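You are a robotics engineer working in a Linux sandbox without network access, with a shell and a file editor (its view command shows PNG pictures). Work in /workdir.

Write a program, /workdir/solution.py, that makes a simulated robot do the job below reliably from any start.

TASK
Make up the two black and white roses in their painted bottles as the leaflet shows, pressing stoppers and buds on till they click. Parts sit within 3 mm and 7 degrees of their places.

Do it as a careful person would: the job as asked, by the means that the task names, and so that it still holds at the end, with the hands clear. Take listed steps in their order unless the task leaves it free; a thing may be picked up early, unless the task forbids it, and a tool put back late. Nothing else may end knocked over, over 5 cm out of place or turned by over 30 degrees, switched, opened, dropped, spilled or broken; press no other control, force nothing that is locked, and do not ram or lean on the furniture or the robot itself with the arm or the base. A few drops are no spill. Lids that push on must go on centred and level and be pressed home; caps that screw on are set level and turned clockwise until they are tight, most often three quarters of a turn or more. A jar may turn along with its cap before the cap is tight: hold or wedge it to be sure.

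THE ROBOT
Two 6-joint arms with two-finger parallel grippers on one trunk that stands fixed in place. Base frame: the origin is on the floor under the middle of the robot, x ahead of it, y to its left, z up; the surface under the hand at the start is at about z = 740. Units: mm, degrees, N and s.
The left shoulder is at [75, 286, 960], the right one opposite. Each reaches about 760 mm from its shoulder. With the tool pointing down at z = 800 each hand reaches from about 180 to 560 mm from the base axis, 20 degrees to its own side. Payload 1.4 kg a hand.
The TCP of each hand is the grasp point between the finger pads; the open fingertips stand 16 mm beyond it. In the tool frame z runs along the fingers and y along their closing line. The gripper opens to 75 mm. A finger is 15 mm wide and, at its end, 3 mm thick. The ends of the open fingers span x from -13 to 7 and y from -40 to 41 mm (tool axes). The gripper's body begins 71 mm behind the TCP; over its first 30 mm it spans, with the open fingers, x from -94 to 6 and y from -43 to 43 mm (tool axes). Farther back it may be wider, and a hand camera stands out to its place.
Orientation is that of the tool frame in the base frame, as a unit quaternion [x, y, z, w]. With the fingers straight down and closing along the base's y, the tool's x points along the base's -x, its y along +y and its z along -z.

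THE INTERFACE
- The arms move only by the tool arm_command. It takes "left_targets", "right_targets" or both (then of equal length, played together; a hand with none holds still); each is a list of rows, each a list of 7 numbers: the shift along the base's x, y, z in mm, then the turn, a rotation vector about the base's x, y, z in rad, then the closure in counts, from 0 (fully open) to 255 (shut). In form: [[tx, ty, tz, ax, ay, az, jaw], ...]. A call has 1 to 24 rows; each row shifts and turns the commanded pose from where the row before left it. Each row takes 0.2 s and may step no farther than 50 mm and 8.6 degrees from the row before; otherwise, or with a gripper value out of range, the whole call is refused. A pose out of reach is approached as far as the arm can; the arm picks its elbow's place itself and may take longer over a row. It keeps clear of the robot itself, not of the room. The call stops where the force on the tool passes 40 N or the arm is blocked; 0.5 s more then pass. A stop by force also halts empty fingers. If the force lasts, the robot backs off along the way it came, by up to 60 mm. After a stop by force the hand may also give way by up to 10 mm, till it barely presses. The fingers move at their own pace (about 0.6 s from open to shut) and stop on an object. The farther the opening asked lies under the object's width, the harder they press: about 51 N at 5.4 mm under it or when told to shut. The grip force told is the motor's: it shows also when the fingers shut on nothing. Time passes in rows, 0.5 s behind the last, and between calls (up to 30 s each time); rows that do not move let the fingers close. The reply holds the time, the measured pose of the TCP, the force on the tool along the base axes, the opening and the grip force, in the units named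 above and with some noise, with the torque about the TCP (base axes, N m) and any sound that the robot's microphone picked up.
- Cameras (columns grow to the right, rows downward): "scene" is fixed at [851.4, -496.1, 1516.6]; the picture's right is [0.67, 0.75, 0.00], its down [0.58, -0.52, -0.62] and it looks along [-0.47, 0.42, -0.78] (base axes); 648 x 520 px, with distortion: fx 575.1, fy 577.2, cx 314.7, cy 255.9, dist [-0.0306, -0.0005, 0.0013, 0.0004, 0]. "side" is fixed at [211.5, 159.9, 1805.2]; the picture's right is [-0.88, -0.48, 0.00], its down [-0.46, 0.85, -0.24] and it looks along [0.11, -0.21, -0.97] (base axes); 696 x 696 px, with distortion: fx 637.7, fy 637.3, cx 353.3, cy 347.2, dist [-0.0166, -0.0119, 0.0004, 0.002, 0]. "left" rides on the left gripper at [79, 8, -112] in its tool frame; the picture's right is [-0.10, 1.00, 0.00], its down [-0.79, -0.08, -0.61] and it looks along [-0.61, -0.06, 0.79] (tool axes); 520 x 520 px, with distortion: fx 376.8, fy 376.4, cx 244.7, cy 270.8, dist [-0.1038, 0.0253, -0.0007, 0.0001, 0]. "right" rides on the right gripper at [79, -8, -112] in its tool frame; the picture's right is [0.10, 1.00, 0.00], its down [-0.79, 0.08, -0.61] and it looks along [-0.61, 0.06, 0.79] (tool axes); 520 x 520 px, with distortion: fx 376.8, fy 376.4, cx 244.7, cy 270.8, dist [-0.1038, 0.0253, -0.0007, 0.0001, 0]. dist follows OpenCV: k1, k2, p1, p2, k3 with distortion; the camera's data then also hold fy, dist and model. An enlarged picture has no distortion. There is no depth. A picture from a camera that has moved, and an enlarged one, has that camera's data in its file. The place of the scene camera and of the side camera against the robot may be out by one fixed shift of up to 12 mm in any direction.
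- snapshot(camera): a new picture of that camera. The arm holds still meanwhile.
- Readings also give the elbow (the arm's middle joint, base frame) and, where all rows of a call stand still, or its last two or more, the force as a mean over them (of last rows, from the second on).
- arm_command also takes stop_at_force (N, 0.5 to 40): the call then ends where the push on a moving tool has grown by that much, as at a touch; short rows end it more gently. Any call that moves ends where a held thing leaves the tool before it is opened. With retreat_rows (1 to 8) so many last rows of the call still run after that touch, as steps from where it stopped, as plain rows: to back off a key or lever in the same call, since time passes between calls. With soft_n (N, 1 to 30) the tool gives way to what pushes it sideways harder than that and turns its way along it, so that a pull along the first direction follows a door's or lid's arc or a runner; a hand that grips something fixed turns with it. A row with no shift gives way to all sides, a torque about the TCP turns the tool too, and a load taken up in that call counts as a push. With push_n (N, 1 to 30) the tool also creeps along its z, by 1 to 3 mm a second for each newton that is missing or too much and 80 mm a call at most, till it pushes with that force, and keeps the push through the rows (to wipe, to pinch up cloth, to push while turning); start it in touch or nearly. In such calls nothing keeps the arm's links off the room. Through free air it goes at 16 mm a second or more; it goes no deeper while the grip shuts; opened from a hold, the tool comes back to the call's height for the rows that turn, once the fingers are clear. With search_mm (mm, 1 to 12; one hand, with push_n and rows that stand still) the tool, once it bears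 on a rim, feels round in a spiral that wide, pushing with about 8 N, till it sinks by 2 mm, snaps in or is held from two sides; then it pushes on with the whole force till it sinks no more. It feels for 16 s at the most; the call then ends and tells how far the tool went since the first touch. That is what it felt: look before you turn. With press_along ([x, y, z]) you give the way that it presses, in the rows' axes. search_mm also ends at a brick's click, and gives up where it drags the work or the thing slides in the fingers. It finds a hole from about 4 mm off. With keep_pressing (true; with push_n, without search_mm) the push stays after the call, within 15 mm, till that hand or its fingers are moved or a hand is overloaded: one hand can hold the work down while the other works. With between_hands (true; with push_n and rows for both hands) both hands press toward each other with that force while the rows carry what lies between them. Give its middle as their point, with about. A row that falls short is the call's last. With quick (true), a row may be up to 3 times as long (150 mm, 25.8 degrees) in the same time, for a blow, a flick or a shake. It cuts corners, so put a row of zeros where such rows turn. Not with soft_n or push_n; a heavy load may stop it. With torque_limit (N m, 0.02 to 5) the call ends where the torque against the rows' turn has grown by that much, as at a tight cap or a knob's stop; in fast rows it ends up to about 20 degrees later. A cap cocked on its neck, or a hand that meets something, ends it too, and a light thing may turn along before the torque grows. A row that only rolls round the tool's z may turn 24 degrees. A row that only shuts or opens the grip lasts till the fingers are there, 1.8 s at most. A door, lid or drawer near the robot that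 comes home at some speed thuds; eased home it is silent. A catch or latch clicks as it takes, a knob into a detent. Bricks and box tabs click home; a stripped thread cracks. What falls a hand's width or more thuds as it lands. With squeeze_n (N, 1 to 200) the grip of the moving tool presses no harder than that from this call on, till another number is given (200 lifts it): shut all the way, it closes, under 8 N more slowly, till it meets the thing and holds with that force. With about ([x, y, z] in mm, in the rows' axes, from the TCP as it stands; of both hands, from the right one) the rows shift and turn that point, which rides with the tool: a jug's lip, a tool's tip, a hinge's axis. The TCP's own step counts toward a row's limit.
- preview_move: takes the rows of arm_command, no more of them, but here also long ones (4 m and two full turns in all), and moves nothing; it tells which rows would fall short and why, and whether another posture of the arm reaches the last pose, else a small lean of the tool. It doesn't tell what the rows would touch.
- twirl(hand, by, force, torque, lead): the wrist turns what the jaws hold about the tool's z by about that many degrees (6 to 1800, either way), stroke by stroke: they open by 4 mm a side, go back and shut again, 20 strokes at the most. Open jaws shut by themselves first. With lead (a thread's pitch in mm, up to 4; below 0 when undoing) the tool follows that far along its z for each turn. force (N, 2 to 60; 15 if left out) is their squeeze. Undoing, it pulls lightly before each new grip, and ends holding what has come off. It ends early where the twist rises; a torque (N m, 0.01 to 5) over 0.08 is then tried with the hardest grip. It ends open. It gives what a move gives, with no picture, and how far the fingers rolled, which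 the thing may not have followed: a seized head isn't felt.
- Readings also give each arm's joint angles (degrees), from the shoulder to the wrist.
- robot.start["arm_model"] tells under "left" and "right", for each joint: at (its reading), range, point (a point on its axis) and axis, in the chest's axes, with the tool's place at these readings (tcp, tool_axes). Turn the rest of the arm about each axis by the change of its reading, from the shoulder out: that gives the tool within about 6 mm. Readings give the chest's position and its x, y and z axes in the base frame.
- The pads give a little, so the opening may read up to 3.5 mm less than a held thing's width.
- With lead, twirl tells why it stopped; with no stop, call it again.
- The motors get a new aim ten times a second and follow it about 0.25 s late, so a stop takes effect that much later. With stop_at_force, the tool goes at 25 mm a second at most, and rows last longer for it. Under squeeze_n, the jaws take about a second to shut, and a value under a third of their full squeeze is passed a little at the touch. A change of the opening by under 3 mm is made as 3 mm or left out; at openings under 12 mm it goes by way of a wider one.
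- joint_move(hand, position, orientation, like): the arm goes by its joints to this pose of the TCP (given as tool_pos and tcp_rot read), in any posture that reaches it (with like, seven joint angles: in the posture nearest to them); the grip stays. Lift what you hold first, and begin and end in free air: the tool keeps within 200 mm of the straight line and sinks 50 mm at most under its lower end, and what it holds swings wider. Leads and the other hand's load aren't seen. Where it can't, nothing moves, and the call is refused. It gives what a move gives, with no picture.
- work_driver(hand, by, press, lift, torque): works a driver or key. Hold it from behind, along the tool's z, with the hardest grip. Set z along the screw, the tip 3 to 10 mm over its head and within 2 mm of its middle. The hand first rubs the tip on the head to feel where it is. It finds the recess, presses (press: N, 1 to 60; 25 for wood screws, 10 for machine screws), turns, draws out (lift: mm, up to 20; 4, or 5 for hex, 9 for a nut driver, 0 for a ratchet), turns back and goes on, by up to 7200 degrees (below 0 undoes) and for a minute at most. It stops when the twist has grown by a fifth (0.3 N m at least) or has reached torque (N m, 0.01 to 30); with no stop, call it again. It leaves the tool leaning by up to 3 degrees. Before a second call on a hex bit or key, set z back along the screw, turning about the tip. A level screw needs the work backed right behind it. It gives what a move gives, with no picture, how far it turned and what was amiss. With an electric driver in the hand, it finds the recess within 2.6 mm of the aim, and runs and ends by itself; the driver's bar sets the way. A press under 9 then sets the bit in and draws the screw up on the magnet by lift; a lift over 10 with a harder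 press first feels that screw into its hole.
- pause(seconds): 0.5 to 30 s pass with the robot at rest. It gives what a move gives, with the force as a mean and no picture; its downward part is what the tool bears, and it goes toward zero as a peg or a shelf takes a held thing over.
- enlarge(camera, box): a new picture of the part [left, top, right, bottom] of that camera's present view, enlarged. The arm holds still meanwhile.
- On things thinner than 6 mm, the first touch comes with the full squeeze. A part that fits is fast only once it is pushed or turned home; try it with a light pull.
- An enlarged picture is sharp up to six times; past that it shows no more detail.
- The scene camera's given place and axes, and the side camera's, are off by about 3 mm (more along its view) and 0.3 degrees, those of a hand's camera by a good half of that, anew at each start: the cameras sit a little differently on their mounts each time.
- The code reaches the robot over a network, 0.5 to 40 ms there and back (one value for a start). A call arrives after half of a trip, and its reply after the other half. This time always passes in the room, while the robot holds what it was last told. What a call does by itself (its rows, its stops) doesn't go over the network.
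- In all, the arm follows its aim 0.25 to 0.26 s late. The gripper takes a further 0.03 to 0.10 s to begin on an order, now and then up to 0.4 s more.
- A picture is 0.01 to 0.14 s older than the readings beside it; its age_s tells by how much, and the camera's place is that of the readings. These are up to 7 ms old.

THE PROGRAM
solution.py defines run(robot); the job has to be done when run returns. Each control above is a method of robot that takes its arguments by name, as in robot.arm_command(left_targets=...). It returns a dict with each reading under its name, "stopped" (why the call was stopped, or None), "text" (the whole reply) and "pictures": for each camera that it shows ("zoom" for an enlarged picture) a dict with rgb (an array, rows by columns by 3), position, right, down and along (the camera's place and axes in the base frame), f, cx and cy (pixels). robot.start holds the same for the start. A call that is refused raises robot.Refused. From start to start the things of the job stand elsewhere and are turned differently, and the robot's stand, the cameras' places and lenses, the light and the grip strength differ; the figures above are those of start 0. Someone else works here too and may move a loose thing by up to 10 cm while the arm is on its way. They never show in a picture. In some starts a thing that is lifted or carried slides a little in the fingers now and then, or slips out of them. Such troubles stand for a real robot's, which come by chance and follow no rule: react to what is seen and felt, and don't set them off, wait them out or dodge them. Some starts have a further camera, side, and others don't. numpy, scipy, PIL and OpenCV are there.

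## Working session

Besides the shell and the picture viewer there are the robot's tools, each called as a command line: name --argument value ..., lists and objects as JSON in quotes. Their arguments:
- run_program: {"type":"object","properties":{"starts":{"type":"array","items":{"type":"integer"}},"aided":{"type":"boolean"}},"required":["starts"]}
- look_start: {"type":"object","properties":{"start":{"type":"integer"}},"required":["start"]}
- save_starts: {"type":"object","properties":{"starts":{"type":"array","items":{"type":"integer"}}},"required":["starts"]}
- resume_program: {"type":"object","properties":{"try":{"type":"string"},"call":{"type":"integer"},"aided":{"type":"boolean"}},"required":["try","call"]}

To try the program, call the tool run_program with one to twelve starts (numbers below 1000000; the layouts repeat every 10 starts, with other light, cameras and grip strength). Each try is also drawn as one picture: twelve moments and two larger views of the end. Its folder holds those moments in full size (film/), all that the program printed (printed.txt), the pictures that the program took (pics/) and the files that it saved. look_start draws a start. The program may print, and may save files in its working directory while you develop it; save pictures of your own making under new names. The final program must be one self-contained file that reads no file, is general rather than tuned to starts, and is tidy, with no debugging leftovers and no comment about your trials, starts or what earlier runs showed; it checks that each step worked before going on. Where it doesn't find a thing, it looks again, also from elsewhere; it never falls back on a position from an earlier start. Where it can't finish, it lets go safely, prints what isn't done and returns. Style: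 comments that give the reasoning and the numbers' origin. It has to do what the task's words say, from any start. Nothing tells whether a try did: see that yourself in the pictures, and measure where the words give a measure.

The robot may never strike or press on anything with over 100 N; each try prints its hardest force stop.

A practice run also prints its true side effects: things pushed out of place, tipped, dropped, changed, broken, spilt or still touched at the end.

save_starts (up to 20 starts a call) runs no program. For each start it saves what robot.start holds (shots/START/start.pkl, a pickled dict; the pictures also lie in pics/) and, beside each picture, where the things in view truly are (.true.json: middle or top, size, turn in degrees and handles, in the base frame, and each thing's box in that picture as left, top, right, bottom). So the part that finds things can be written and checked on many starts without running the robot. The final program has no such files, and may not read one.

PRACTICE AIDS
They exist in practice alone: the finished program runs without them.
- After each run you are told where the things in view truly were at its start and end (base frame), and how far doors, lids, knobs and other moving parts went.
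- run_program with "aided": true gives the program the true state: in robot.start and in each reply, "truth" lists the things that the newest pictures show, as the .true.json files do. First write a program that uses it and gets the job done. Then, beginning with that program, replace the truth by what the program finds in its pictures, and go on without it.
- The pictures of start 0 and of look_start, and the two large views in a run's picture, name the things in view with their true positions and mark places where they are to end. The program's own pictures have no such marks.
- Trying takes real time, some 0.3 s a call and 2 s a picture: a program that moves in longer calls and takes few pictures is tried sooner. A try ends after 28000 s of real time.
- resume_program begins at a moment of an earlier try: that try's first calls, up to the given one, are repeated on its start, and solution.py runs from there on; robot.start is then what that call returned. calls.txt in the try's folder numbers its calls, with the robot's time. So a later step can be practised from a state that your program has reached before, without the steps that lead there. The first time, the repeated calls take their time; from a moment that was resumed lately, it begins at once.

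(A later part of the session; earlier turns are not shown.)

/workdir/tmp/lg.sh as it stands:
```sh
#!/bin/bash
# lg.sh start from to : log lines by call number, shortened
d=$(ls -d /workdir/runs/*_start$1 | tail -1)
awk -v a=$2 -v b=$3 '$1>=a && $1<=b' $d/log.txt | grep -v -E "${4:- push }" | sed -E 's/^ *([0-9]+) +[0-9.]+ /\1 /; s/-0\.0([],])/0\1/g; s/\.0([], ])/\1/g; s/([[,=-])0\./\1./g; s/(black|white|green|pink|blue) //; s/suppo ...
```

run_program --starts '[70,71,72,73,74,75,76,77,78,79,82,83]' --aided true

```text
start 70: the program ran to its end; ended at 2246 s after 1288 calls; force stops 0; side effects: none; picture: runs/027_start70/film.png
truly, at the start (base frame, mm): bud bottle middle [638.0, 108.0, 792.0], turned 115.0 degrees; leaf sprig middle [563.0, 183.0, 763.0], turned -6.0 degrees; stem sleeve middle [609.0, -130.0, 754.0], turned -140.0 degrees; calyx middle [414.0, 149.0, 754.0], turned 61.0 degrees; large petal cup middle [412.0, -339.0, 762.0], turned 69.0 degrees; medium petal cup middle [303.0, 102.0, 762.0], turned 9.0 degrees; small petal cup middle [625.0, -328.0, 752.0], turned -91.0 degrees; bud bottle middle [633.0, -259.0, 787.0], turned 148.0 degrees; leaf sprig middle [292.0, -281.0, 763.0], turned -4.0 degrees; stem sleeve middle [269.0, 237.0, 754.0], turned 75.0 degrees; calyx middle [293.0, -129.0, 754.0], turned 60.0 degrees; large petal cup middle [379.0, 333.0, 762.0], turned 114.0 degrees; medium petal cup middle [486.0, -175.0, 762.0], turned -146.0 degrees; small petal cup middle [272.0, 49.0, 752.0], turned -76.0 degrees; name plate middle [545.0, -5.0, 772.0], turned -90.0 degrees; stopper stem middle [525.0, 235.0, 809.0], turned -90.0 degrees
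truly, at the end (base frame, mm): bud bottle middle [433.0, 46.0, 818.0], turned 168.0 degrees; leaf sprig middle [433.0, 46.0, 902.0], turned -90.0 degrees; stem sleeve middle [433.0, -57.0, 902.0], turned -128.0 degrees; calyx middle [433.0, 47.0, 941.0], turned -7.0 degrees; large petal cup middle [433.0, 46.0, 959.0], turned -147.0 degrees; medium petal cup middle [433.0, 47.0, 965.0], turned 79.0 degrees; small petal cup middle [433.0, 46.0, 971.0], turned -71.0 degrees; bud bottle middle [433.0, -57.0, 808.0], turned 133.0 degrees; leaf sprig middle [433.0, -57.0, 882.0], turned -91.0 degrees; stem sleeve middle [433.0, 47.0, 922.0], turned 142.0 degrees; calyx middle [433.0, -57.0, 921.0], turned -29.0 degrees; large petal cup middle [433.0, -57.0, 939.0], turned -12.0 degrees; medium petal cup middle [433.0, -57.0, 945.0], turned -99.0 degrees; small petal cup middle [433.0, -57.0, 951.0], turned 126.0 degrees; name plate middle [392.0, -5.0, 781.0], turned -90.0 degrees; stopper stem middle [433.0, 46.0, 920.0], turned 115.0 degrees
Trying again: the pink bottle is not where it should be
Trying again: the green leaf sprig is not where it should be
Both roses are made up.
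calls 1288 clock 2245.8

start 71: the program ran to its end; ended at 1996 s after 1141 calls; force stops 0; side effects: none; picture: runs/027_start71/film.png
truly, at the start (base frame, mm): bud bottle middle [545.0, 95.0, 806.0], turned -104.0 degrees; leaf sprig middle [663.0, 257.0, 754.0], turned -11.0 degrees; stem sleeve middle [354.0, -97.0, 763.0], turned -175.0 degrees; calyx middle [491.0, 155.0, 754.0], turned 70.0 degrees; large petal cup middle [458.0, -286.0, 762.0], turned -72.0 degrees; medium petal cup middle [272.0, 288.0, 755.0], turned 156.0 degrees; small petal cup middle [571.0, -407.0, 752.0], turned -86.0 degrees; bud bottle middle [541.0, -67.0, 796.0], turned 180.0 degrees; leaf sprig middle [643.0, -367.0, 754.0], turned -28.0 degrees; stem sleeve middle [309.0, 114.0, 763.0], turned -137.0 degrees; calyx middle [520.0, -401.0, 745.0], turned -115.0 degrees; large petal cup middle [395.0, 330.0, 762.0], turned 93.0 degrees; medium petal cup middle [459.0, -175.0, 762.0], turned 100.0 degrees; small petal cup middle [409.0, 143.0, 761.0], turned 66.0 degrees; name plate middle [545.0, -5.0, 772.0], turned -90.0 degrees; stopper stem middle [525.0, 235.0, 809.0], turned -90.0 degrees
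truly, at the end (base frame, mm): bud bottle middle [433.0, 47.0, 818.0], turned -98.0 degrees; leaf sprig middle [433.0, 46.0, 902.0], turned -90.0 degrees; stem sleeve middle [434.0, -57.0, 902.0], turned 130.0 degrees; calyx middle [433.0, 47.0, 941.0], turned 72.0 degrees; large petal cup middle [433.0, 46.0, 959.0], turned 50.0 degrees; medium petal cup middle [433.0, 46.0, 965.0], turned 34.0 degrees; small petal cup middle [433.0, 46.0, 971.0], turned 18.0 degrees; bud bottle middle [434.0, -57.0, 808.0], turned 138.0 degrees; leaf sprig middle [434.0, -57.0, 882.0], turned 90.0 degrees; stem sleeve middle [433.0, 47.0, 922.0], turned -102.0 degrees; calyx middle [434.0, -57.0, 921.0], turned 29.0 degrees; large petal cup middle [434.0, -57.0, 939.0], turned 3.0 degrees; medium petal cup middle [434.0, -57.0, 945.0], turned 152.0 degrees; small petal cup middle [434.0, -57.0, 951.0], turned 64.0 degrees; name plate middle [392.0, -5.0, 781.0], turned -90.0 degrees; stopper stem middle [433.0, 47.0, 920.0], turned 165.0 degrees
Both roses are made up.
calls 1141 clock 1996.2

start 72: the program ran to its end; ended at 2065 s after 1172 calls; force stops 0; side effects: none; picture: runs/027_start72/film.png
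truly, at the start (base frame, mm): bud bottle middle [664.0, 203.0, 763.0], turned -93.0 degrees; leaf sprig middle [521.0, 70.0, 763.0], turned 146.0 degrees; stem sleeve middle [479.0, -289.0, 763.0], turned 70.0 degrees; calyx middle [347.0, 195.0, 754.0], turned -78.0 degrees; large petal cup middle [514.0, -167.0, 762.0], turned 78.0 degrees; medium petal cup middle [488.0, 152.0, 762.0], turned 84.0 degrees; small petal cup middle [321.0, -157.0, 761.0], turned 120.0 degrees; bud bottle middle [639.0, -85.0, 778.0], turned 108.0 degrees; leaf sprig middle [334.0, -358.0, 763.0], turned -8.0 degrees; stem sleeve middle [315.0, 248.0, 763.0], turned -96.0 degrees; calyx middle [368.0, -285.0, 754.0], turned -17.0 degrees; large petal cup middle [289.0, 326.0, 762.0], turned -92.0 degrees; medium petal cup middle [638.0, -381.0, 753.0], turned 30.0 degrees; small petal cup middle [273.0, 91.0, 753.0], turned -99.0 degrees; name plate middle [545.0, -5.0, 772.0], turned -90.0 degrees; stopper stem middle [525.0, 235.0, 809.0], turned -90.0 degrees
truly, at the end (base frame, mm): bud bottle middle [433.0, 48.0, 818.0], turned -61.0 degrees; leaf sprig middle [433.0, 47.0, 902.0], turned 90.0 degrees; stem sleeve middle [433.0, -56.0, 902.0], turned 175.0 degrees; calyx middle [433.0, 48.0, 941.0], turned -29.0 degrees; large petal cup middle [433.0, 47.0, 959.0], turned 28.0 degrees; medium petal cup middle [433.0, 47.0, 965.0], turned 93.0 degrees; small petal cup middle [433.0, 47.0, 971.0], turned 137.0 degrees; bud bottle middle [433.0, -56.0, 808.0], turned 110.0 degrees; leaf sprig middle [433.0, -56.0, 882.0], turned 90.0 degrees; stem sleeve middle [433.0, 47.0, 922.0], turned -70.0 degrees; calyx middle [433.0, -56.0, 921.0], turned 58.0 degrees; large petal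 cup middle [433.0, -56.0, 939.0], turned 112.0 degrees; medium petal cup middle [433.0, -56.0, 945.0], turned 100.0 degrees; small petal cup middle [433.0, -56.0, 951.0], turned -150.0 degrees; name plate middle [392.0, -5.0, 781.0], turned -90.0 degrees; stopper stem middle [433.0, 48.0, 920.0], turned -94.0 degrees
Trying again: the green leaf sprig does not sit right
Both roses are made up.
calls 1172 clock 2064.7

start 73: the program ran to its end; ended at 2803 s after 1524 calls; force stops 0; side effects: none; picture: runs/027_start73/film.png
truly, at the start (base frame, mm): bud bottle middle [729.0, 295.0, 797.0], turned 47.0 degrees; leaf sprig middle [656.0, 160.0, 750.0], turned -101.0 degrees; stem sleeve middle [481.0, -232.0, 763.0], turned -77.0 degrees; calyx middle [437.0, 305.0, 754.0], turned 98.0 degrees; large petal cup middle [364.0, -278.0, 762.0], turned 42.0 degrees; medium petal cup middle [323.0, 348.0, 756.0], turned -73.0 degrees; small petal cup middle [379.0, -156.0, 761.0], turned 148.0 degrees; bud bottle middle [509.0, -181.0, 796.0], turned 30.0 degrees; leaf sprig middle [414.0, -210.0, 763.0], turned 7.0 degrees; stem sleeve middle [538.0, 230.0, 763.0], turned -112.0 degrees; calyx middle [341.0, -83.0, 754.0], turned 100.0 degrees; large petal cup middle [503.0, 345.0, 762.0], turned 10.0 degrees; medium petal cup middle [575.0, -45.0, 762.0], turned 166.0 degrees; small petal cup middle [319.0, 262.0, 752.0], turned -35.0 degrees; name plate middle [595.0, 45.0, 772.0], turned -90.0 degrees; stopper stem middle [575.0, 285.0, 809.0], turned -90.0 degrees
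truly, at the end (base frame, mm): bud bottle middle [483.0, 97.0, 818.0], turned 76.0 degrees; leaf sprig middle [483.0, 97.0, 902.0], turned -93.0 degrees; stem sleeve middle [483.0, -7.0, 902.0], turned -147.0 degrees; calyx middle [484.0, 97.0, 941.0], turned 78.0 degrees; large petal cup middle [483.0, 96.0, 959.0], turned 33.0 degrees; medium petal cup middle [484.0, 97.0, 965.0], turned -65.0 degrees; small petal cup middle [483.0, 96.0, 971.0], turned 168.0 degrees; bud bottle middle [483.0, -7.0, 808.0], turned 17.0 degrees; leaf sprig middle [482.0, -7.0, 882.0], turned 90.0 degrees; stem sleeve middle [484.0, 97.0, 922.0], turned -41.0 degrees; calyx middle [483.0, -7.0, 921.0], turned 30.0 degrees; large petal cup middle [483.0, -7.0, 939.0], turned -47.0 degrees; medium petal cup middle [483.0, -7.0, 945.0], turned 147.0 degrees; small petal cup middle [483.0, -7.0, 951.0], turned 100.0 degrees; name plate middle [442.0, 45.0, 781.0], turned -90.0 degrees; stopper stem middle [483.0, 97.0, 920.0], turned -163.0 degrees
Trying again: the fingers did not close on the green leaf sprig
Trying again: the green leaf sprig is not where it should be
Trying again: the fingers did not close on the green leaf sprig
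Trying again: the green leaf sprig is not where it should be
Trying again: the black medium cup is not where it should be
Trying again: the white bud slipped out of the fingers
Both roses are made up.
calls 1524 clock 2803.1

start 74: the program ran to its end; ended at 2734 s after 1499 calls; force stops 0; side effects: none; picture: runs/027_start74/film.png
truly, at the start (base frame, mm): bud bottle middle [500.0, 270.0, 806.0], turned 3.0 degrees; leaf sprig middle [564.0, 5.0, 763.0], turned -6.0 degrees; stem sleeve middle [550.0, -209.0, 763.0], turned -80.0 degrees; calyx middle [440.0, 134.0, 754.0], turned -172.0 degrees; large petal cup middle [311.0, -154.0, 762.0], turned -21.0 degrees; medium petal cup middle [312.0, 57.0, 762.0], turned -65.0 degrees; small petal cup middle [510.0, -158.0, 761.0], turned -19.0 degrees; bud bottle middle [497.0, -222.0, 796.0], turned -150.0 degrees; leaf sprig middle [540.0, -407.0, 763.0], turned -151.0 degrees; stem sleeve middle [343.0, -46.0, 763.0], turned 129.0 degrees; calyx middle [458.0, -284.0, 754.0], turned 117.0 degrees; large petal cup middle [405.0, 214.0, 762.0], turned 87.0 degrees; medium petal cup middle [389.0, -214.0, 762.0], turned -114.0 degrees; small petal cup middle [298.0, 281.0, 761.0], turned 58.0 degrees; name plate middle [545.0, -55.0, 772.0], turned -90.0 degrees; stopper stem middle [525.0, 185.0, 809.0], turned -90.0 degrees
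truly, at the end (base frame, mm): bud bottle middle [433.0, -3.0, 818.0], turned -42.0 degrees; leaf sprig middle [433.0, -3.0, 902.0], turned -90.0 degrees; stem sleeve middle [432.0, -108.0, 902.0], turned -90.0 degrees; calyx middle [434.0, -3.0, 941.0], turned -120.0 degrees; large petal cup middle [434.0, -3.0, 959.0], turned -53.0 degrees; medium petal cup middle [434.0, -3.0, 965.0], turned -106.0 degrees; small petal cup middle [434.0, -3.0, 971.0], turned -63.0 degrees; bud bottle middle [433.0, -107.0, 808.0], turned -95.0 degrees; leaf sprig middle [432.0, -108.0, 882.0], turned -90.0 degrees; stem sleeve middle [434.0, -3.0, 922.0], turned 122.0 degrees; calyx middle [432.0, -108.0, 921.0], turned 126.0 degrees; large petal cup middle [432.0, -108.0, 939.0], turned -14.0 degrees; medium petal cup middle [432.0, -108.0, 945.0], turned -60.0 degrees; small petal cup middle [432.0, -108.0, 951.0], turned -6.0 degrees; name plate middle [392.0, -55.0, 781.0], turned -90.0 degrees; stopper stem middle [433.0, -3.0, 920.0], turned -70.0 degrees
Trying again: the green leaf sprig is not where it should be
Trying again: the green leaf sprig is not where it should be
Trying again: the black bud cannot be made out against the black stopper stem
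Trying again: no grip reaches the black bud
Both roses are made up.
calls 1499 clock 2734.3

start 75: the program ran to its end; ended at 2022 s after 1143 calls; force stops 0; side effects: none; picture: runs/027_start75/film.png
truly, at the start (base frame, mm): bud bottle middle [592.0, 108.0, 806.0], turned -98.0 degrees; leaf sprig middle [618.0, 322.0, 763.0], turned -95.0 degrees; stem sleeve middle [627.0, -186.0, 763.0], turned 165.0 degrees; calyx middle [526.0, 286.0, 754.0], turned -56.0 degrees; large petal cup middle [380.0, -61.0, 762.0], turned -146.0 degrees; medium petal cup middle [322.0, 215.0, 755.0], turned -82.0 degrees; small petal cup middle [357.0, -146.0, 761.0], turned -34.0 degrees; bud bottle middle [519.0, -145.0, 796.0], turned 111.0 degrees; leaf sprig middle [612.0, -334.0, 755.0], turned -86.0 degrees; stem sleeve middle [321.0, 272.0, 746.0], turned -90.0 degrees; calyx middle [680.0, -239.0, 745.0], turned 127.0 degrees; large petal cup middle [315.0, 67.0, 754.0], turned 122.0 degrees; medium petal cup middle [520.0, -281.0, 762.0], turned 56.0 degrees; small petal cup middle [445.0, 306.0, 761.0], turned 20.0 degrees; name plate middle [595.0, 45.0, 772.0], turned -90.0 degrees; stopper stem middle [575.0, 285.0, 809.0], turned -90.0 degrees
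truly, at the end (base frame, mm): bud bottle middle [483.0, 96.0, 818.0], turned -32.0 degrees; leaf sprig middle [483.0, 96.0, 902.0], turned -90.0 degrees; stem sleeve middle [483.0, -8.0, 902.0], turned -167.0 degrees; calyx middle [483.0, 96.0, 941.0], turned -42.0 degrees; large petal cup middle [483.0, 96.0, 959.0], turned -117.0 degrees; medium petal cup middle [483.0, 96.0, 965.0], turned -156.0 degrees; small petal cup middle [483.0, 96.0, 971.0], turned 44.0 degrees; bud bottle middle [483.0, -7.0, 808.0], turned 57.0 degrees; leaf sprig middle [483.0, -7.0, 882.0], turned 90.0 degrees; stem sleeve middle [483.0, 96.0, 922.0], turned 11.0 degrees; calyx middle [483.0, -7.0, 921.0], turned 139.0 degrees; large petal cup middle [483.0, -7.0, 939.0], turned 74.0 degrees; medium petal cup middle [483.0, -7.0, 945.0], turned 138.0 degrees; small petal cup middle [483.0, -7.0, 951.0], turned -46.0 degrees; name plate middle [442.0, 45.0, 781.0], turned -90.0 degrees; stopper stem middle [483.0, 96.0, 920.0], turned -105.0 degrees
Both roses are made up.
calls 1143 clock 2021.9

start 76: the program ran to its end; ended at 1806 s after 999 calls; force stops 0; side effects: none; picture: runs/027_start76/film.png
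truly, at the start (base frame, mm): bud bottle middle [518.0, 114.0, 806.0], turned 82.0 degrees; leaf sprig middle [573.0, 282.0, 763.0], turned -83.0 degrees; stem sleeve middle [364.0, -334.0, 763.0], turned 148.0 degrees; calyx middle [370.0, 119.0, 754.0], turned 60.0 degrees; large petal cup middle [440.0, -195.0, 762.0], turned 143.0 degrees; medium petal cup middle [460.0, 238.0, 762.0], turned -129.0 degrees; small petal cup middle [501.0, -407.0, 752.0], turned 24.0 degrees; bud bottle middle [566.0, -122.0, 796.0], turned 117.0 degrees; leaf sprig middle [392.0, -133.0, 763.0], turned -2.0 degrees; stem sleeve middle [473.0, 184.0, 763.0], turned -25.0 degrees; calyx middle [404.0, -281.0, 754.0], turned 30.0 degrees; large petal cup middle [295.0, 219.0, 762.0], turned 73.0 degrees; medium petal cup middle [643.0, -270.0, 753.0], turned -178.0 degrees; small petal cup middle [273.0, 85.0, 753.0], turned 143.0 degrees; name plate middle [545.0, -5.0, 772.0], turned -90.0 degrees; stopper stem middle [525.0, 235.0, 809.0], turned -90.0 degrees
truly, at the end (base frame, mm): bud bottle middle [433.0, 47.0, 818.0], turned 132.0 degrees; leaf sprig middle [433.0, 47.0, 902.0], turned -92.0 degrees; stem sleeve middle [433.0, -58.0, 902.0], turned -168.0 degrees; calyx middle [433.0, 47.0, 941.0], turned 83.0 degrees; large petal cup middle [433.0, 47.0, 959.0], turned 83.0 degrees; medium petal cup middle [433.0, 47.0, 965.0], turned 178.0 degrees; small petal cup middle [433.0, 47.0, 971.0], turned 116.0 degrees; bud bottle middle [432.0, -58.0, 808.0], turned 150.0 degrees; leaf sprig middle [432.0, -57.0, 882.0], turned 91.0 degrees; stem sleeve middle [433.0, 47.0, 922.0], turned -13.0 degrees; calyx middle [433.0, -58.0, 921.0], turned 83.0 degrees; large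 petal cup middle [432.0, -58.0, 939.0], turned 35.0 degrees; medium petal cup middle [433.0, -58.0, 945.0], turned -121.0 degrees; small petal cup middle [433.0, -58.0, 951.0], turned 78.0 degrees; name plate middle [392.0, -5.0, 781.0], turned -90.0 degrees; stopper stem middle [433.0, 47.0, 920.0], turned -120.0 degrees
Trying again: no free path for the right arm
Trying again: no free path for the right arm
Trying again: no free path for the right arm
Both roses are made up.
calls 999 clock 1806.1

start 77: the program ran to its end; ended at 2269 s after 1235 calls; force stops 0; side effects: none; picture: runs/027_start77/film.png
truly, at the start (base frame, mm): bud bottle middle [574.0, 47.0, 806.0], turned 179.0 degrees; leaf sprig middle [596.0, 228.0, 755.0], turned -177.0 degrees; stem sleeve middle [406.0, -203.0, 763.0], turned -9.0 degrees; calyx middle [265.0, 135.0, 745.0], turned -1.0 degrees; large petal cup middle [344.0, -335.0, 762.0], turned 136.0 degrees; medium petal cup middle [369.0, 183.0, 762.0], turned 17.0 degrees; small petal cup middle [526.0, -128.0, 761.0], turned 125.0 degrees; bud bottle middle [525.0, -215.0, 796.0], turned -90.0 degrees; leaf sprig middle [645.0, -407.0, 754.0], turned -39.0 degrees; stem sleeve middle [485.0, 230.0, 763.0], turned 119.0 degrees; calyx middle [327.0, -168.0, 754.0], turned 37.0 degrees; large petal cup middle [430.0, 265.0, 762.0], turned -90.0 degrees; medium petal cup middle [598.0, -265.0, 756.0], turned -115.0 degrees; small petal cup middle [294.0, -25.0, 761.0], turned -54.0 degrees; name plate middle [545.0, -55.0, 772.0], turned -90.0 degrees; stopper stem middle [525.0, 185.0, 809.0], turned -90.0 degrees
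truly, at the end (base frame, mm): bud bottle middle [433.0, -3.0, 818.0], turned -144.0 degrees; leaf sprig middle [433.0, -3.0, 902.0], turned 89.0 degrees; stem sleeve middle [433.0, -107.0, 902.0], turned 35.0 degrees; calyx middle [433.0, -2.0, 941.0], turned -92.0 degrees; large petal cup middle [433.0, -3.0, 959.0], turned -108.0 degrees; medium petal cup middle [433.0, -2.0, 965.0], turned 25.0 degrees; small petal cup middle [433.0, -2.0, 971.0], turned 69.0 degrees; bud bottle middle [433.0, -107.0, 808.0], turned -169.0 degrees; leaf sprig middle [433.0, -107.0, 882.0], turned 88.0 degrees; stem sleeve middle [433.0, -3.0, 922.0], turned 177.0 degrees; calyx middle [433.0, -107.0, 921.0], turned 5.0 degrees; large petal cup middle [433.0, -107.0, 939.0], turned -120.0 degrees; medium petal cup middle [433.0, -107.0, 945.0], turned 46.0 degrees; small petal cup middle [433.0, -107.0, 951.0], turned -142.0 degrees; name plate middle [392.0, -55.0, 781.0], turned -90.0 degrees; stopper stem middle [433.0, -3.0, 920.0], turned -137.0 degrees
Trying again: the green leaf sprig is not where it should be
Trying again: the white medium cup is not where it should be
Both roses are made up.
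calls 1235 clock 2269.4

start 78: the program ran to its end; ended at 2443 s after 1366 calls; force stops 0; side effects: none; picture: runs/027_start78/film.png
truly, at the start (base frame, mm): bud bottle middle [646.0, 162.0, 784.0], turned 122.0 degrees; leaf sprig middle [525.0, 365.0, 763.0], turned 0.0 degrees; stem sleeve middle [616.0, -232.0, 754.0], turned 163.0 degrees; calyx middle [276.0, 129.0, 748.0], turned 107.0 degrees; large petal cup middle [426.0, -245.0, 762.0], turned -127.0 degrees; medium petal cup middle [468.0, 281.0, 762.0], turned 160.0 degrees; small petal cup middle [496.0, -145.0, 761.0], turned -115.0 degrees; bud bottle middle [408.0, -97.0, 796.0], turned -137.0 degrees; leaf sprig middle [299.0, -180.0, 763.0], turned 152.0 degrees; stem sleeve middle [296.0, 276.0, 763.0], turned -51.0 degrees; calyx middle [581.0, -360.0, 745.0], turned -173.0 degrees; large petal cup middle [367.0, 300.0, 762.0], turned -116.0 degrees; medium petal cup middle [597.0, -93.0, 755.0], turned 144.0 degrees; small petal cup middle [343.0, 156.0, 761.0], turned 116.0 degrees; name plate middle [545.0, 45.0, 772.0], turned -90.0 degrees; stopper stem middle [525.0, 285.0, 809.0], turned -90.0 degrees
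truly, at the end (base frame, mm): bud bottle middle [433.0, 97.0, 818.0], turned -178.0 degrees; leaf sprig middle [433.0, 97.0, 902.0], turned -91.0 degrees; stem sleeve middle [432.0, -8.0, 902.0], turned -167.0 degrees; calyx middle [434.0, 97.0, 941.0], turned 43.0 degrees; large petal cup middle [433.0, 97.0, 959.0], turned -7.0 degrees; medium petal cup middle [434.0, 97.0, 965.0], turned 124.0 degrees; small petal cup middle [434.0, 97.0, 971.0], turned -45.0 degrees; bud bottle middle [432.0, -8.0, 808.0], turned -125.0 degrees; leaf sprig middle [432.0, -8.0, 882.0], turned 90.0 degrees; stem sleeve middle [433.0, 97.0, 922.0], turned -176.0 degrees; calyx middle [433.0, -8.0, 921.0], turned -120.0 degrees; large petal cup middle [432.0, -8.0, 939.0], turned 106.0 degrees; medium petal cup middle [432.0, -8.0, 945.0], turned 62.0 degrees; small petal cup middle [432.0, -8.0, 951.0], turned 110.0 degrees; name plate middle [392.0, 45.0, 781.0], turned -90.0 degrees; stopper stem middle [433.0, 97.0, 920.0], turned -74.0 degrees
Trying again: the green calyx is not where it should be
Trying again: the white medium cup is not where it should be
Both roses are made up.
calls 1366 clock 2442.8

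start 79: the program ran to its end; ended at 2108 s after 1184 calls; force stops 0; side effects: none; picture: runs/027_start79/film.png
truly, at the start (base frame, mm): bud bottle middle [587.0, 47.0, 806.0], turned -117.0 degrees; leaf sprig middle [657.0, 254.0, 754.0], turned -143.0 degrees; stem sleeve middle [385.0, -168.0, 763.0], turned 111.0 degrees; calyx middle [489.0, 122.0, 754.0], turned -89.0 degrees; large petal cup middle [352.0, -231.0, 762.0], turned 95.0 degrees; medium petal cup middle [388.0, 58.0, 762.0], turned -103.0 degrees; small petal cup middle [341.0, -374.0, 761.0], turned 145.0 degrees; bud bottle middle [517.0, -319.0, 796.0], turned 110.0 degrees; leaf sprig middle [488.0, -235.0, 763.0], turned 152.0 degrees; stem sleeve middle [380.0, -3.0, 763.0], turned 125.0 degrees; calyx middle [402.0, -309.0, 754.0], turned 127.0 degrees; large petal cup middle [392.0, 242.0, 762.0], turned 65.0 degrees; medium petal cup middle [666.0, -400.0, 753.0], turned 29.0 degrees; small petal cup middle [434.0, 136.0, 761.0], turned 90.0 degrees; name plate middle [595.0, -55.0, 772.0], turned -90.0 degrees; stopper stem middle [575.0, 185.0, 809.0], turned -90.0 degrees
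truly, at the end (base frame, mm): bud bottle middle [483.0, -3.0, 818.0], turned -161.0 degrees; leaf sprig middle [483.0, -3.0, 902.0], turned 90.0 degrees; stem sleeve middle [483.0, -107.0, 902.0], turned 38.0 degrees; calyx middle [483.0, -4.0, 941.0], turned -1.0 degrees; large petal cup middle [483.0, -3.0, 959.0], turned 86.0 degrees; medium petal cup middle [483.0, -3.0, 965.0], turned -31.0 degrees; small petal cup middle [483.0, -3.0, 971.0], turned -82.0 degrees; bud bottle middle [483.0, -107.0, 808.0], turned 133.0 degrees; leaf sprig middle [483.0, -108.0, 882.0], turned -92.0 degrees; stem sleeve middle [483.0, -3.0, 922.0], turned 165.0 degrees; calyx middle [483.0, -108.0, 921.0], turned -170.0 degrees; large petal cup middle [483.0, -107.0, 939.0], turned -22.0 degrees; medium petal cup middle [483.0, -107.0, 945.0], turned 34.0 degrees; small petal cup middle [483.0, -107.0, 951.0], turned 58.0 degrees; name plate middle [442.0, -55.0, 781.0], turned -90.0 degrees; stopper stem middle [483.0, -3.0, 920.0], turned -172.0 degrees
Trying again: the green leaf sprig does not sit right
Trying again: the white small cup is not where it should be
Both roses are made up.
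calls 1184 clock 2108.1

start 82: the program ran to its end; ended at 2088 s after 1197 calls; force stops 0; side effects: none; picture: runs/027_start82/film.png
truly, at the start (base frame, mm): bud bottle middle [664.0, 203.0, 763.0], turned -93.0 degrees; leaf sprig middle [521.0, 70.0, 763.0], turned 146.0 degrees; stem sleeve middle [479.0, -289.0, 763.0], turned 70.0 degrees; calyx middle [347.0, 195.0, 754.0], turned -78.0 degrees; large petal cup middle [514.0, -167.0, 762.0], turned 78.0 degrees; medium petal cup middle [488.0, 152.0, 762.0], turned 84.0 degrees; small petal cup middle [321.0, -157.0, 761.0], turned 120.0 degrees; bud bottle middle [639.0, -85.0, 778.0], turned 108.0 degrees; leaf sprig middle [334.0, -358.0, 763.0], turned -8.0 degrees; stem sleeve middle [315.0, 248.0, 763.0], turned -96.0 degrees; calyx middle [368.0, -285.0, 754.0], turned -17.0 degrees; large petal cup middle [289.0, 326.0, 762.0], turned -92.0 degrees; medium petal cup middle [638.0, -381.0, 753.0], turned 30.0 degrees; small petal cup middle [273.0, 91.0, 753.0], turned -99.0 degrees; name plate middle [545.0, -5.0, 772.0], turned -90.0 degrees; stopper stem middle [525.0, 235.0, 809.0], turned -90.0 degrees
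truly, at the end (base frame, mm): bud bottle middle [434.0, 46.0, 818.0], turned -57.0 degrees; leaf sprig middle [434.0, 46.0, 902.0], turned 90.0 degrees; stem sleeve middle [434.0, -57.0, 902.0], turned 66.0 degrees; calyx middle [434.0, 47.0, 941.0], turned -71.0 degrees; large petal cup middle [434.0, 46.0, 959.0], turned 45.0 degrees; medium petal cup middle [434.0, 46.0, 965.0], turned 99.0 degrees; small petal cup middle [434.0, 46.0, 971.0], turned -177.0 degrees; bud bottle middle [434.0, -57.0, 808.0], turned 168.0 degrees; leaf sprig middle [434.0, -57.0, 882.0], turned 90.0 degrees; stem sleeve middle [433.0, 46.0, 922.0], turned -76.0 degrees; calyx middle [434.0, -57.0, 921.0], turned 80.0 degrees; large petal cup middle [434.0, -57.0, 939.0], turned 110.0 degrees; medium petal cup middle [434.0, -57.0, 945.0], turned 84.0 degrees; small petal cup middle [434.0, -57.0, 951.0], turned -117.0 degrees; name plate middle [392.0, -5.0, 781.0], turned -90.0 degrees; stopper stem middle [434.0, 46.0, 920.0], turned -81.0 degrees
Both roses are made up.
calls 1197 clock 2088.2

start 83: the program ran to its end; ended at 2843 s after 1522 calls; force stops 0; side effects: none; picture: runs/027_start83/film.png
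truly, at the start (base frame, mm): bud bottle middle [729.0, 295.0, 797.0], turned 47.0 degrees; leaf sprig middle [656.0, 160.0, 750.0], turned -101.0 degrees; stem sleeve middle [481.0, -232.0, 763.0], turned -77.0 degrees; calyx middle [437.0, 305.0, 754.0], turned 98.0 degrees; large petal cup middle [364.0, -278.0, 762.0], turned 42.0 degrees; medium petal cup middle [323.0, 348.0, 756.0], turned -73.0 degrees; small petal cup middle [379.0, -156.0, 761.0], turned 148.0 degrees; bud bottle middle [509.0, -181.0, 796.0], turned 30.0 degrees; leaf sprig middle [414.0, -210.0, 763.0], turned 7.0 degrees; stem sleeve middle [538.0, 230.0, 763.0], turned -112.0 degrees; calyx middle [341.0, -83.0, 754.0], turned 100.0 degrees; large petal cup middle [503.0, 345.0, 762.0], turned 10.0 degrees; medium petal cup middle [575.0, -45.0, 762.0], turned 166.0 degrees; small petal cup middle [319.0, 262.0, 752.0], turned -35.0 degrees; name plate middle [595.0, 45.0, 772.0], turned -90.0 degrees; stopper stem middle [575.0, 285.0, 809.0], turned -90.0 degrees
truly, at the end (base frame, mm): bud bottle middle [483.0, 97.0, 818.0], turned 84.0 degrees; leaf sprig middle [483.0, 97.0, 902.0], turned -87.0 degrees; stem sleeve middle [483.0, -7.0, 902.0], turned -87.0 degrees; calyx middle [483.0, 97.0, 941.0], turned 30.0 degrees; large petal cup middle [483.0, 97.0, 959.0], turned 93.0 degrees; medium petal cup middle [483.0, 97.0, 965.0], turned 86.0 degrees; small petal cup middle [483.0, 97.0, 971.0], turned 159.0 degrees; bud bottle middle [483.0, -7.0, 808.0], turned 105.0 degrees; leaf sprig middle [483.0, -7.0, 882.0], turned 89.0 degrees; stem sleeve middle [483.0, 97.0, 922.0], turned -160.0 degrees; calyx middle [483.0, -7.0, 921.0], turned -5.0 degrees; large petal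 cup middle [483.0, -7.0, 939.0], turned -15.0 degrees; medium petal cup middle [483.0, -7.0, 945.0], turned 141.0 degrees; small petal cup middle [483.0, -7.0, 951.0], turned 31.0 degrees; name plate middle [442.0, 45.0, 781.0], turned -90.0 degrees; stopper stem middle [483.0, 97.0, 920.0], turned -93.0 degrees
Trying again: no grip reaches the black name plate
Trying again: the green leaf sprig is not where it should be
Trying again: the fingers did not close on the green leaf sprig
Trying again: the green leaf sprig is not where it should be
Trying again: the fingers did not close on the green leaf sprig
Trying again: the green leaf sprig is not where it should be
Trying again: the black medium cup is not where it should be
Both roses are made up.
calls 1522 clock 2842.7
```

```bash
cd /workdir; grep -h " name " runs/027_start*/log.txt | grep scores | cut -c1-100; for s in 74 76 83 72 79 73; do echo == $s; grep TROUBLE runs/027_start$s/log.txt | cut -c1-260; done; grep -c " click " runs/027_start*/log.txt | tr '\n' ' '
```

```text
 106  236.2 name  scores=[37.7,10.0,13.7,10.0] 
  86  183.8 name  scores=[45.2,10.0,35.4,10.0] 
  86  184.1 name  scores=[10.0,10.0,10.0,10.0] 
  87  180.7 name  scores=[10.0,10.0,10.0,10.0] 
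  86  187.3 name  scores=[33.9,10.0,19.6,10.0] 
  89  198.6 name  scores=[39.8,10.0,15.3,10.0] 
  88  187.7 name  scores=[10.0,10.0,10.0,10.0] 
  86  180.7 name  scores=[10.0,10.0,10.0,10.0] 
  87  184.3 name  scores=[48.8,10.0,3.7,10.0] 
  87  183.7 name  scores=[43.7,10.0,5.4,10.0] 
  85  177.7 name  scores=[10.0,10.0,10.0,10.0] 
  88  187.0 name  scores=[10.0,10.0,20.7,10.0] 
  94  205.8 name  scores=[2.6,10.0,50.7,10.0] 
== 74
 481  791.5 TROUBLE  what=Trouble('the green leaf sprig is not where it should be') where=['<lambda>2388', 'advance2339', 'inspect2021'] 
 575 1009.6 TROUBLE  what=Trouble('the green leaf sprig is not where it should be') where=['<lambda>2388', 'advance2339', 'inspect2021'] 
1279 2295.5 TROUBLE  what=Trouble('the black bud cannot be made out against the black stopper stem') where=['<lambda>2388', 'advance2352', 'put_in2296', 'hover2209', 'triangulate2192'] 
1363 2467.6 TROUBLE  what=Trouble('no grip reaches the black bud') where=['<lambda>2388', 'advance2340', 'plan1861', 'best_set_down1834'] 
== 76
 480  823.8 TROUBLE  what=Trouble('no free path for the right arm') where=['<lambda>2388', 'advance2339', 'inspect2005', 'park1918', 'move1905', 'path797'] 
 481  831.5 TROUBLE  what=Trouble('no free path for the right arm') where=['<lambda>2388', 'advance2339', 'inspect2005', 'park1918', 'move1905', 'path797'] 
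 483  842.1 TROUBLE  what=Trouble('no free path for the right arm') where=['<lambda>2388', 'advance2339', 'inspect2005', 'park1918', 'move1905', 'path797'] 
== 83
  88  187.0 TROUBLE  what=Trouble('no grip reaches the black name plate') where=['<lambda>2388', 'advance2340', 'plan1861', 'best_set_down1834'] 
 441  748.7 TROUBLE  what=Trouble('the green leaf sprig is not where it should be') where=['<lambda>2388', 'advance2343', 'take2049', 'approach2042'] 
 532  956.1 TROUBLE  what=Trouble('the fingers did not close on the green leaf sprig') where=['<lambda>2388', 'advance2343', 'take2054'] 
 538  971.2 TROUBLE  what=Trouble('the green leaf sprig is not where it should be') where=['<lambda>2388', 'advance2339', 'inspect2021'] 
 625 1168.5 TROUBLE  what=Trouble('the fingers did not close on the green leaf sprig') where=['<lambda>2388', 'advance2343', 'take2054'] 
 631 1184.6 TROUBLE  what=Trouble('the green leaf sprig is not where it should be') where=['<lambda>2388', 'advance2339', 'inspect2021'] 
1120 2072.5 TROUBLE  what=Trouble('the black medium cup is not where it should be') where=['<lambda>2388', 'advance2339', 'inspect2021'] 
== 72
 583  986.7 TROUBLE  what=Trouble('the green leaf sprig does not sit right') where=['<lambda>2388', 'advance2355', 'check2322'] 
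== 79
 434  729.5 TROUBLE  what=Trouble('the green leaf sprig does not sit right') where=['<lambda>2388', 'advance2355', 'check2322'] 
 892 1534.9 TROUBLE  what=Trouble('the white small cup is not where it should be') where=['<lambda>2388', 'advance2339', 'inspect2021'] 
== 73
 430  757.7 TROUBLE  what=Trouble('the fingers did not close on the green leaf sprig') where=['<lambda>2388', 'advance2343', 'take2054'] 
 437  775.1 TROUBLE  what=Trouble('the green leaf sprig is not where it should be') where=['<lambda>2388', 'advance2339', 'inspect2021'] 
 523  970.3 TROUBLE  what=Trouble('the fingers did not close on the green leaf sprig') where=['<lambda>2388', 'advance2343', 'take2054'] 
 530  986.7 TROUBLE  what=Trouble('the green leaf sprig is not where it should be') where=['<lambda>2388', 'advance2339', 'inspect2021'] 
1025 1882.8 TROUBLE  what=Trouble('the black medium cup is not where it should be') where=['<lambda>2388', 'advance2339', 'inspect2021'] 
1364 2503.7 TROUBLE  what=Trouble('the white bud slipped out of the fingers') where=['<lambda>2388', 'advance2343', 'take2061', 'glide471', 'go457', 'play399', 'mind_load408'] 
runs/027_start70/log.txt:4 runs/027_start71/log.txt:4 runs/027_start72/log.txt:4 runs/027_start73/log.txt:4 runs/027_start74/log.txt:4 runs/027_start75/log.txt:4 runs/027_start76/log.txt:4 runs/027_start77/log.txt:4 runs/027_start78/log.txt:4 runs/027_start79/log.txt:4 runs/027_start82/log.txt:4 runs/027_start83/log.txt:4 
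```

```bash
cd /workdir; tmp/lg.sh 74 1225 1420 " push | down | settled" 250 | head -70
```

```text
1230 inspect bud S[.65,.45] moved=[-1.4,-.9,1.1] tilt=90 #131
1230 plan bud arm=left pitch=89.3 width=17 opening=33 drop=None cost=16 goal=[413.8,165.1,757.9] tilt=89.5 
1232 approach bud S.61 V[.57] moved=[-.7,-.6,.1,.4,-1,0] #132
1235 at grasp miss=[.8,0,.3,-.3,.1,-.4] 
1236 shut gap=16 grip=14.2 
1238 grip bud S[.54,.54] V[.4] moved=[1.1,0,1,0,-1.9,-.8] gap=16 #133
1245 attempt bud 
1252 inspect bud S[.68,.48] moved=[1.7,1.1,-.7] tilt=90.3 #134
1252 plan bud arm=left pitch=-62.9 width=17 opening=33 drop=.5 cost=42.2 goal=[445.8,-6.6,967.7] tilt=.1 
1254 approach bud S.7 V[.53] moved=[-.9,-.5,.2,1.2,-.2,-.1] #135
1260 at grasp miss=[.1,-.4,-.3,-.5,.7,-.4] 
1261 shut gap=16.2 grip=11.2 
1263 grip bud S[.75,.75] V[.41] moved=[-.4,-.3,.5,.7,-1.7,-.5] gap=16.2 #136
1270 compare bud S[[.76,.69],[0,.3],[.17,.29]] V[[.42,.3],[0,.21],[.34,.54]] fits=2 moved=[.5,.7,0,1,-2.9,-1.3] host=[1.3,-7.1,-3.1,0,-.2,0] slip=[1.8,-2.2,0] #137
1273 compare bud S[[.74,.71,.35],[0,.1,.09],[.25,.36,.31]] V[[.42,.26,.2],[0,.3,.05],[.36,.56,.43]] fits=2 moved=[-1.5,1.3,.1,1.2,-3,-.1] host=[-1.3,-11.9,-.9,.6,-.3,0] slip=[1.4,.9,2.4] #138
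1276 compare bud S[[.74,.65,.63,.61],[0,.16,.13,.07],[.18,.08,.11,.11]] V[[.42,.31,.21,.12],[0,.2,.05,.06],[.35,.49,.37,.37]] fits=2 moved=[1.3,1,-.1,1,-2.9,.1] host=[0,-3.2,-3.5,.2,-.6,0] slip=[-.7,-1,-.9] #139
1279 compare bud S[[.74,.61,.62,.65,.72],[0,.17,.1,-.01,.41],[.21,.08,.09,.1,.33]] V[[.42,.3,.21,.13,.32],[0,.18,.05,.06,.04],[.35,.47,.37,.36,.37]] fits=2 moved=[1.6,1.1,-.6,1,-3.2,.5] host=[.7,-3,-3.6,.2,-.3,0] slip=[-.4,-1.1,-.8] #140
1279 TROUBLE what=Trouble('the bud cannot be made out against the black stopper stem') where=['<lambda>2388', 'advance2352', 'put_in2296', 'hover2209', 'triangulate2192'] 
1279 attempt bud 
1281 grip bud S[.77,.77] V[.41] moved=[-.5,.7,1,-.3,-2.2,1.8] gap=16 #141
1281 replan drop=None cost=12.9 goal=[475.3,227.6,749.8] slid=[-.8,.4,2.4,.4,-4.8,1.2] 
1290 attempt bud 
1356 base at=[436.7,-60.4,748.8] S[.47,.35] 
1356 as before bud S.5 
1356 as before bud S.47 
1356 survey missing=[] 
1363 inspect bud S[.47,.52] moved=[.3,-1,-2.4] tilt=177.4 #142
1363 TROUBLE what=Trouble('no grip reaches the bud') where=['<lambda>2388', 'advance2340', 'plan1861', 'best_set_down1834'] 
1363 attempt bud 
1370 inspect bud S[.54,.55] moved=[.3,1.1,-.3] tilt=4.2 #143
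1370 plan bud arm=left pitch=-35.2 width=17 opening=33 drop=.5 cost=13.8 goal=[445,-8.3,967.3] tilt=.1 
1373 approach bud S.52 V[.6] moved=[0,-2.8,.2,-3.6,-.3,.7] #144
1376 at grasp miss=[-.2,-.8,.4,-.7,.5,-.4] 
1377 shut gap=16 grip=9.4 
1379 grip bud S[.49,.49] V[.42] moved=[-.5,-.1,-.3,0,1.2,-.1] gap=16 #145
1386 compare bud S[[.58,.85],[.33,.53],[.71,.71]] V[[.43,.2],[.05,.05],[.35,.34]] fits=1 moved=[-2.3,1.5,1.2,2.1,2.1,-.3] host=[-.4,.3,-.3,-.1,-.1,0] slip=[-1.5,1.6,.9] #146
1394 compare bud S[[.55,.81],[0,0],[.64,.72]] V[[.43,.2],[0,0],[.33,.34]] fits=1 moved=[-.1,.2,.1,-.2,-.3,0] host=[.1,-.2,0,0,0,0] slip=[-.1,.1,.1] #147
1394 lined miss=[-.3,.5,3.2,.1,.1,0] aim=[-.3,.4,0] 
1395 dipped force=[-.7,.4,.2] off=[-.3,.5,3.2,.1,.1,0] passed=True 
1411 landed off=[5.6,-.7,2.3,.7,.3,.2] gap=15.4 
1411 press levers=[1.8,481,368.6,116.8,6.5,-1.6] q=[35.2,25.6,74.7,47.2,83,-9.6] 
1413 click off=[3.6,1.3,.6,1.1,.8,.2] force=[2,-.3,8.1] gap=15.4 
1419 compare bud S[[.6,.44],[0,.72],[.73,.68]] V[[.44,.63],[0,.07],[.34,.49]] fits=1 moved=[1,.8,0,1.6,.7,-1.1] host=[1.6,.3,-.6,.1,.2,0] slip=[-.3,.1,-.3] #148
1419 check bud off=[-.6,.5,.6,1.5,.5,0] tilt=1.5 
1419 attempt bud 
```

```bash
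cd /workdir; tmp/lg.sh 76 455 495 " push " 250 | head -40
```

```text
456 settled ok=True miss=[.1,-.1,-.6,-.6,.1,.1] 
458 compare leaf sprig S[[.51,.56],[.65,.55]] V[[.43,.69],[.31,.33]] fits=1 moved=[-.1,-.5,.3,0,.1,0] host=[-.5,.6,.1,0,0,0] slip=[-.1,-.3,.1] #49
458 lined miss=[.4,-1.2,2.1,-.6,.2,.1] aim=[.4,-1.2,0] 
460 settled ok=True miss=[.1,-.1,-.3,-.5,.1,.5] 
462 compare leaf sprig S[[.51,.57],[.65,.55]] V[[.43,.7],[.31,.33]] fits=1 moved=[-.1,-.3,.1,0,.1,0] host=[-.3,.3,.1,0,0,0] slip=[-.3,-.3,-.2] #50
462 lined miss=[.3,-.7,2.3,-.5,.2,.5] aim=[.3,-.7,0] 
463 dipped force=[-3.3,-1.6,-.4] off=[.3,-.7,2.3,-.5,.2,.5] passed=True 
465 down force=[7.4,2.8,2.3] off=[.7,-1.5,-.5,-.3,0,-.1] 
466 down force=[2.2,.4,2] off=[.1,-.8,.9,-.2,0,-.1] 
467 down force=[1.2,-.1,2.2] off=[.2,-1.3,1.4,-.1,-.2,-.2] 
468 down force=[-.1,-.5,2.2] off=[.3,-1.4,0,-.4,.3,-.2] 
469 down force=[.1,-.6,1.8] off=[1.2,-1.3,1,-.1,-.2,-.2] 
470 down force=[.6,-.2,2.2] off=[.6,-.6,-.3,-.1,-.1,-.2] 
478 compare leaf sprig S[[.68,.67],[.66,.69]] V[[.64,.81],[.35,.21]] fits=1 moved=[.7,.5,-.7,.3,.6,-.2] host=[1,.2,-.4,.2,0,0] slip=[-2.4,-1.3,-.3] #51
478 check leaf sprig off=[-.3,0,-.3,.1,.6,-.2] tilt=.6 
478 attempt sleeve 
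480 TROUBLE what=Trouble('no free path for the right arm') where=['<lambda>2388', 'advance2339', 'inspect2005', 'park1918', 'move1905', 'path797'] 
480 attempt sleeve 
481 TROUBLE what=Trouble('no free path for the right arm') where=['<lambda>2388', 'advance2339', 'inspect2005', 'park1918', 'move1905', 'path797'] 
481 attempt sleeve 
483 TROUBLE what=Trouble('no free path for the right arm') where=['<lambda>2388', 'advance2339', 'inspect2005', 'park1918', 'move1905', 'path797'] 
483 attempt sleeve 
489 inspect sleeve S[.88] moved=[.5,.4,-.3] tilt=0 #52
489 plan sleeve arm=left pitch=-26.5 width=12.5 opening=28.5 drop=.5 cost=8.2 goal=[428.9,47.9,908.4] tilt=.5 
491 approach sleeve S.87 V[.68] moved=[.4,-.3,0,.2,0,1.2] #53
```

```bash
cd /workdir; cat tmp/ov.py; cd tmp; python3 ov.py 74 137 138 146 s400; python3 -c "
from PIL import Image; print(Image.open('a.png').size)"; ../tmp/lg.sh 74 1120 1230 " push | down | settled" 250 | grep -E "compare|check|attempt|survey|base" | tail -14
```

```text
import sys,glob,cv2,numpy as np
# ov.py start n1 n2 ... [sSIZE] : contact sheet of overlays
a=sys.argv[1:];size=400
if a[-1][0]=='s': size=int(a.pop()[1:])
d=a[0] if '/' in a[0] else sorted(glob.glob(f'/workdir/runs/*_start{a[0]}'))[-1];ims=[]
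for n in a[1:]:
    im=cv2.imread(f'{d}/ov/{int(n):03d}.jpg')
    for i in range(0,im.shape[1],520):
        t=cv2.resize(im[:,i:i+520],(size,size),interpolation=cv2.INTER_AREA);cv2.putText(t,n,(4,18),0,.6,(0,255,255),2);ims.append(t)
c=min(len(ims),1600//size//2*2)
while len(ims)%c: ims.append(ims[0]*0)
cv2.imwrite('/workdir/tmp/a.png',np.vstack([np.hstack(ims[i:i+c]) for i in range(0,len(ims),c)]))
(1600, 800)
1130 compare medium cup S[[.56,.67],[.61,.58],[.61,.54]] V[[.67,.53],[.16,.18],[.55,.53]] fits=1 moved=[-.1,.5,0,-.5,.2,.5] host=[0,.7,0,-.4,.7,0] slip=[1.3,.7,-.3] #117
1130 check medium cup off=[.2,0,0,-.1,-.5,0] tilt=.8 
1130 attempt small cup 
1148 compare small cup S[[.64,.65],[.65,.5],[.69,.69]] V[[.39,.29],[.12,.08],[.44,.4]] fits=1 moved=[-.1,-.3,.1,.2,.5,-2.1] host=[1,-1.3,-1.1,0,-.1,0] slip=[-1.1,-1.4,1.4] #121
1165 compare small cup S[[.64,.68],[.6,.37],[.55,.66]] V[[.38,.28],[.07,.07],[.41,.37]] fits=1 moved=[-.1,-.1,.1,0,0,0] host=[-.6,.8,0,0,0,0] slip=[.4,-.3,.5] #122
1171 compare small cup S[[.64,.72],[.6,.29],[.62,.67]] V[[.38,.29],[.07,.06],[.4,.37]] fits=1 moved=[0,.1,-.1,0,0,0] host=[.3,-.1,0,0,0,0] slip=[-.3,.3,-.4] #123
1181 compare small cup S[[.7,.67],[.64,.51],[.57,.57]] V[[.47,.52],[.07,.12],[.47,.56]] fits=1 moved=[.1,.9,1.1,.1,0,-.1] host=[.2,.6,-.3,.1,-.1,0] slip=[-1,-2.3,-.6] #124
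1181 check small cup off=[-.1,.3,1.4,0,.1,0] tilt=.1 
1181 attempt small cup 
1205 compare small cup S[[.4,.62],[.76,.41],[.59,.67]] V[[.43,.28],[.09,.06],[.46,.46]] fits=1 moved=[-2.7,.7,-1,1.7,-1,-.7] host=[1.6,.1,-1.6,-.1,.2,0] slip=[-1.2,-1.3,.1] #128
1213 compare small cup S[[.39,.55],[.41,.34],[.54,.65]] V[[.42,.26],[.05,.05],[.38,.36]] fits=1 moved=[.2,.1,0,.1,-.3,0] host=[-.2,.3,.1,0,0,0] slip=[0,0,.3] #129
1222 compare small cup S[[.63,.6],[.38,.7],[.55,.65]] V[[.42,.67],[.04,.2],[.35,.62]] fits=1 moved=[.2,.3,1.2,-.6,.2,-7.1] host=[.6,.2,-.2,-.4,.3,0] slip=[-.2,-1.3,.3] #130
1222 check small cup off=[-.3,.2,1.4,-.2,-.2,0] tilt=.5 
1222 attempt bud 
```

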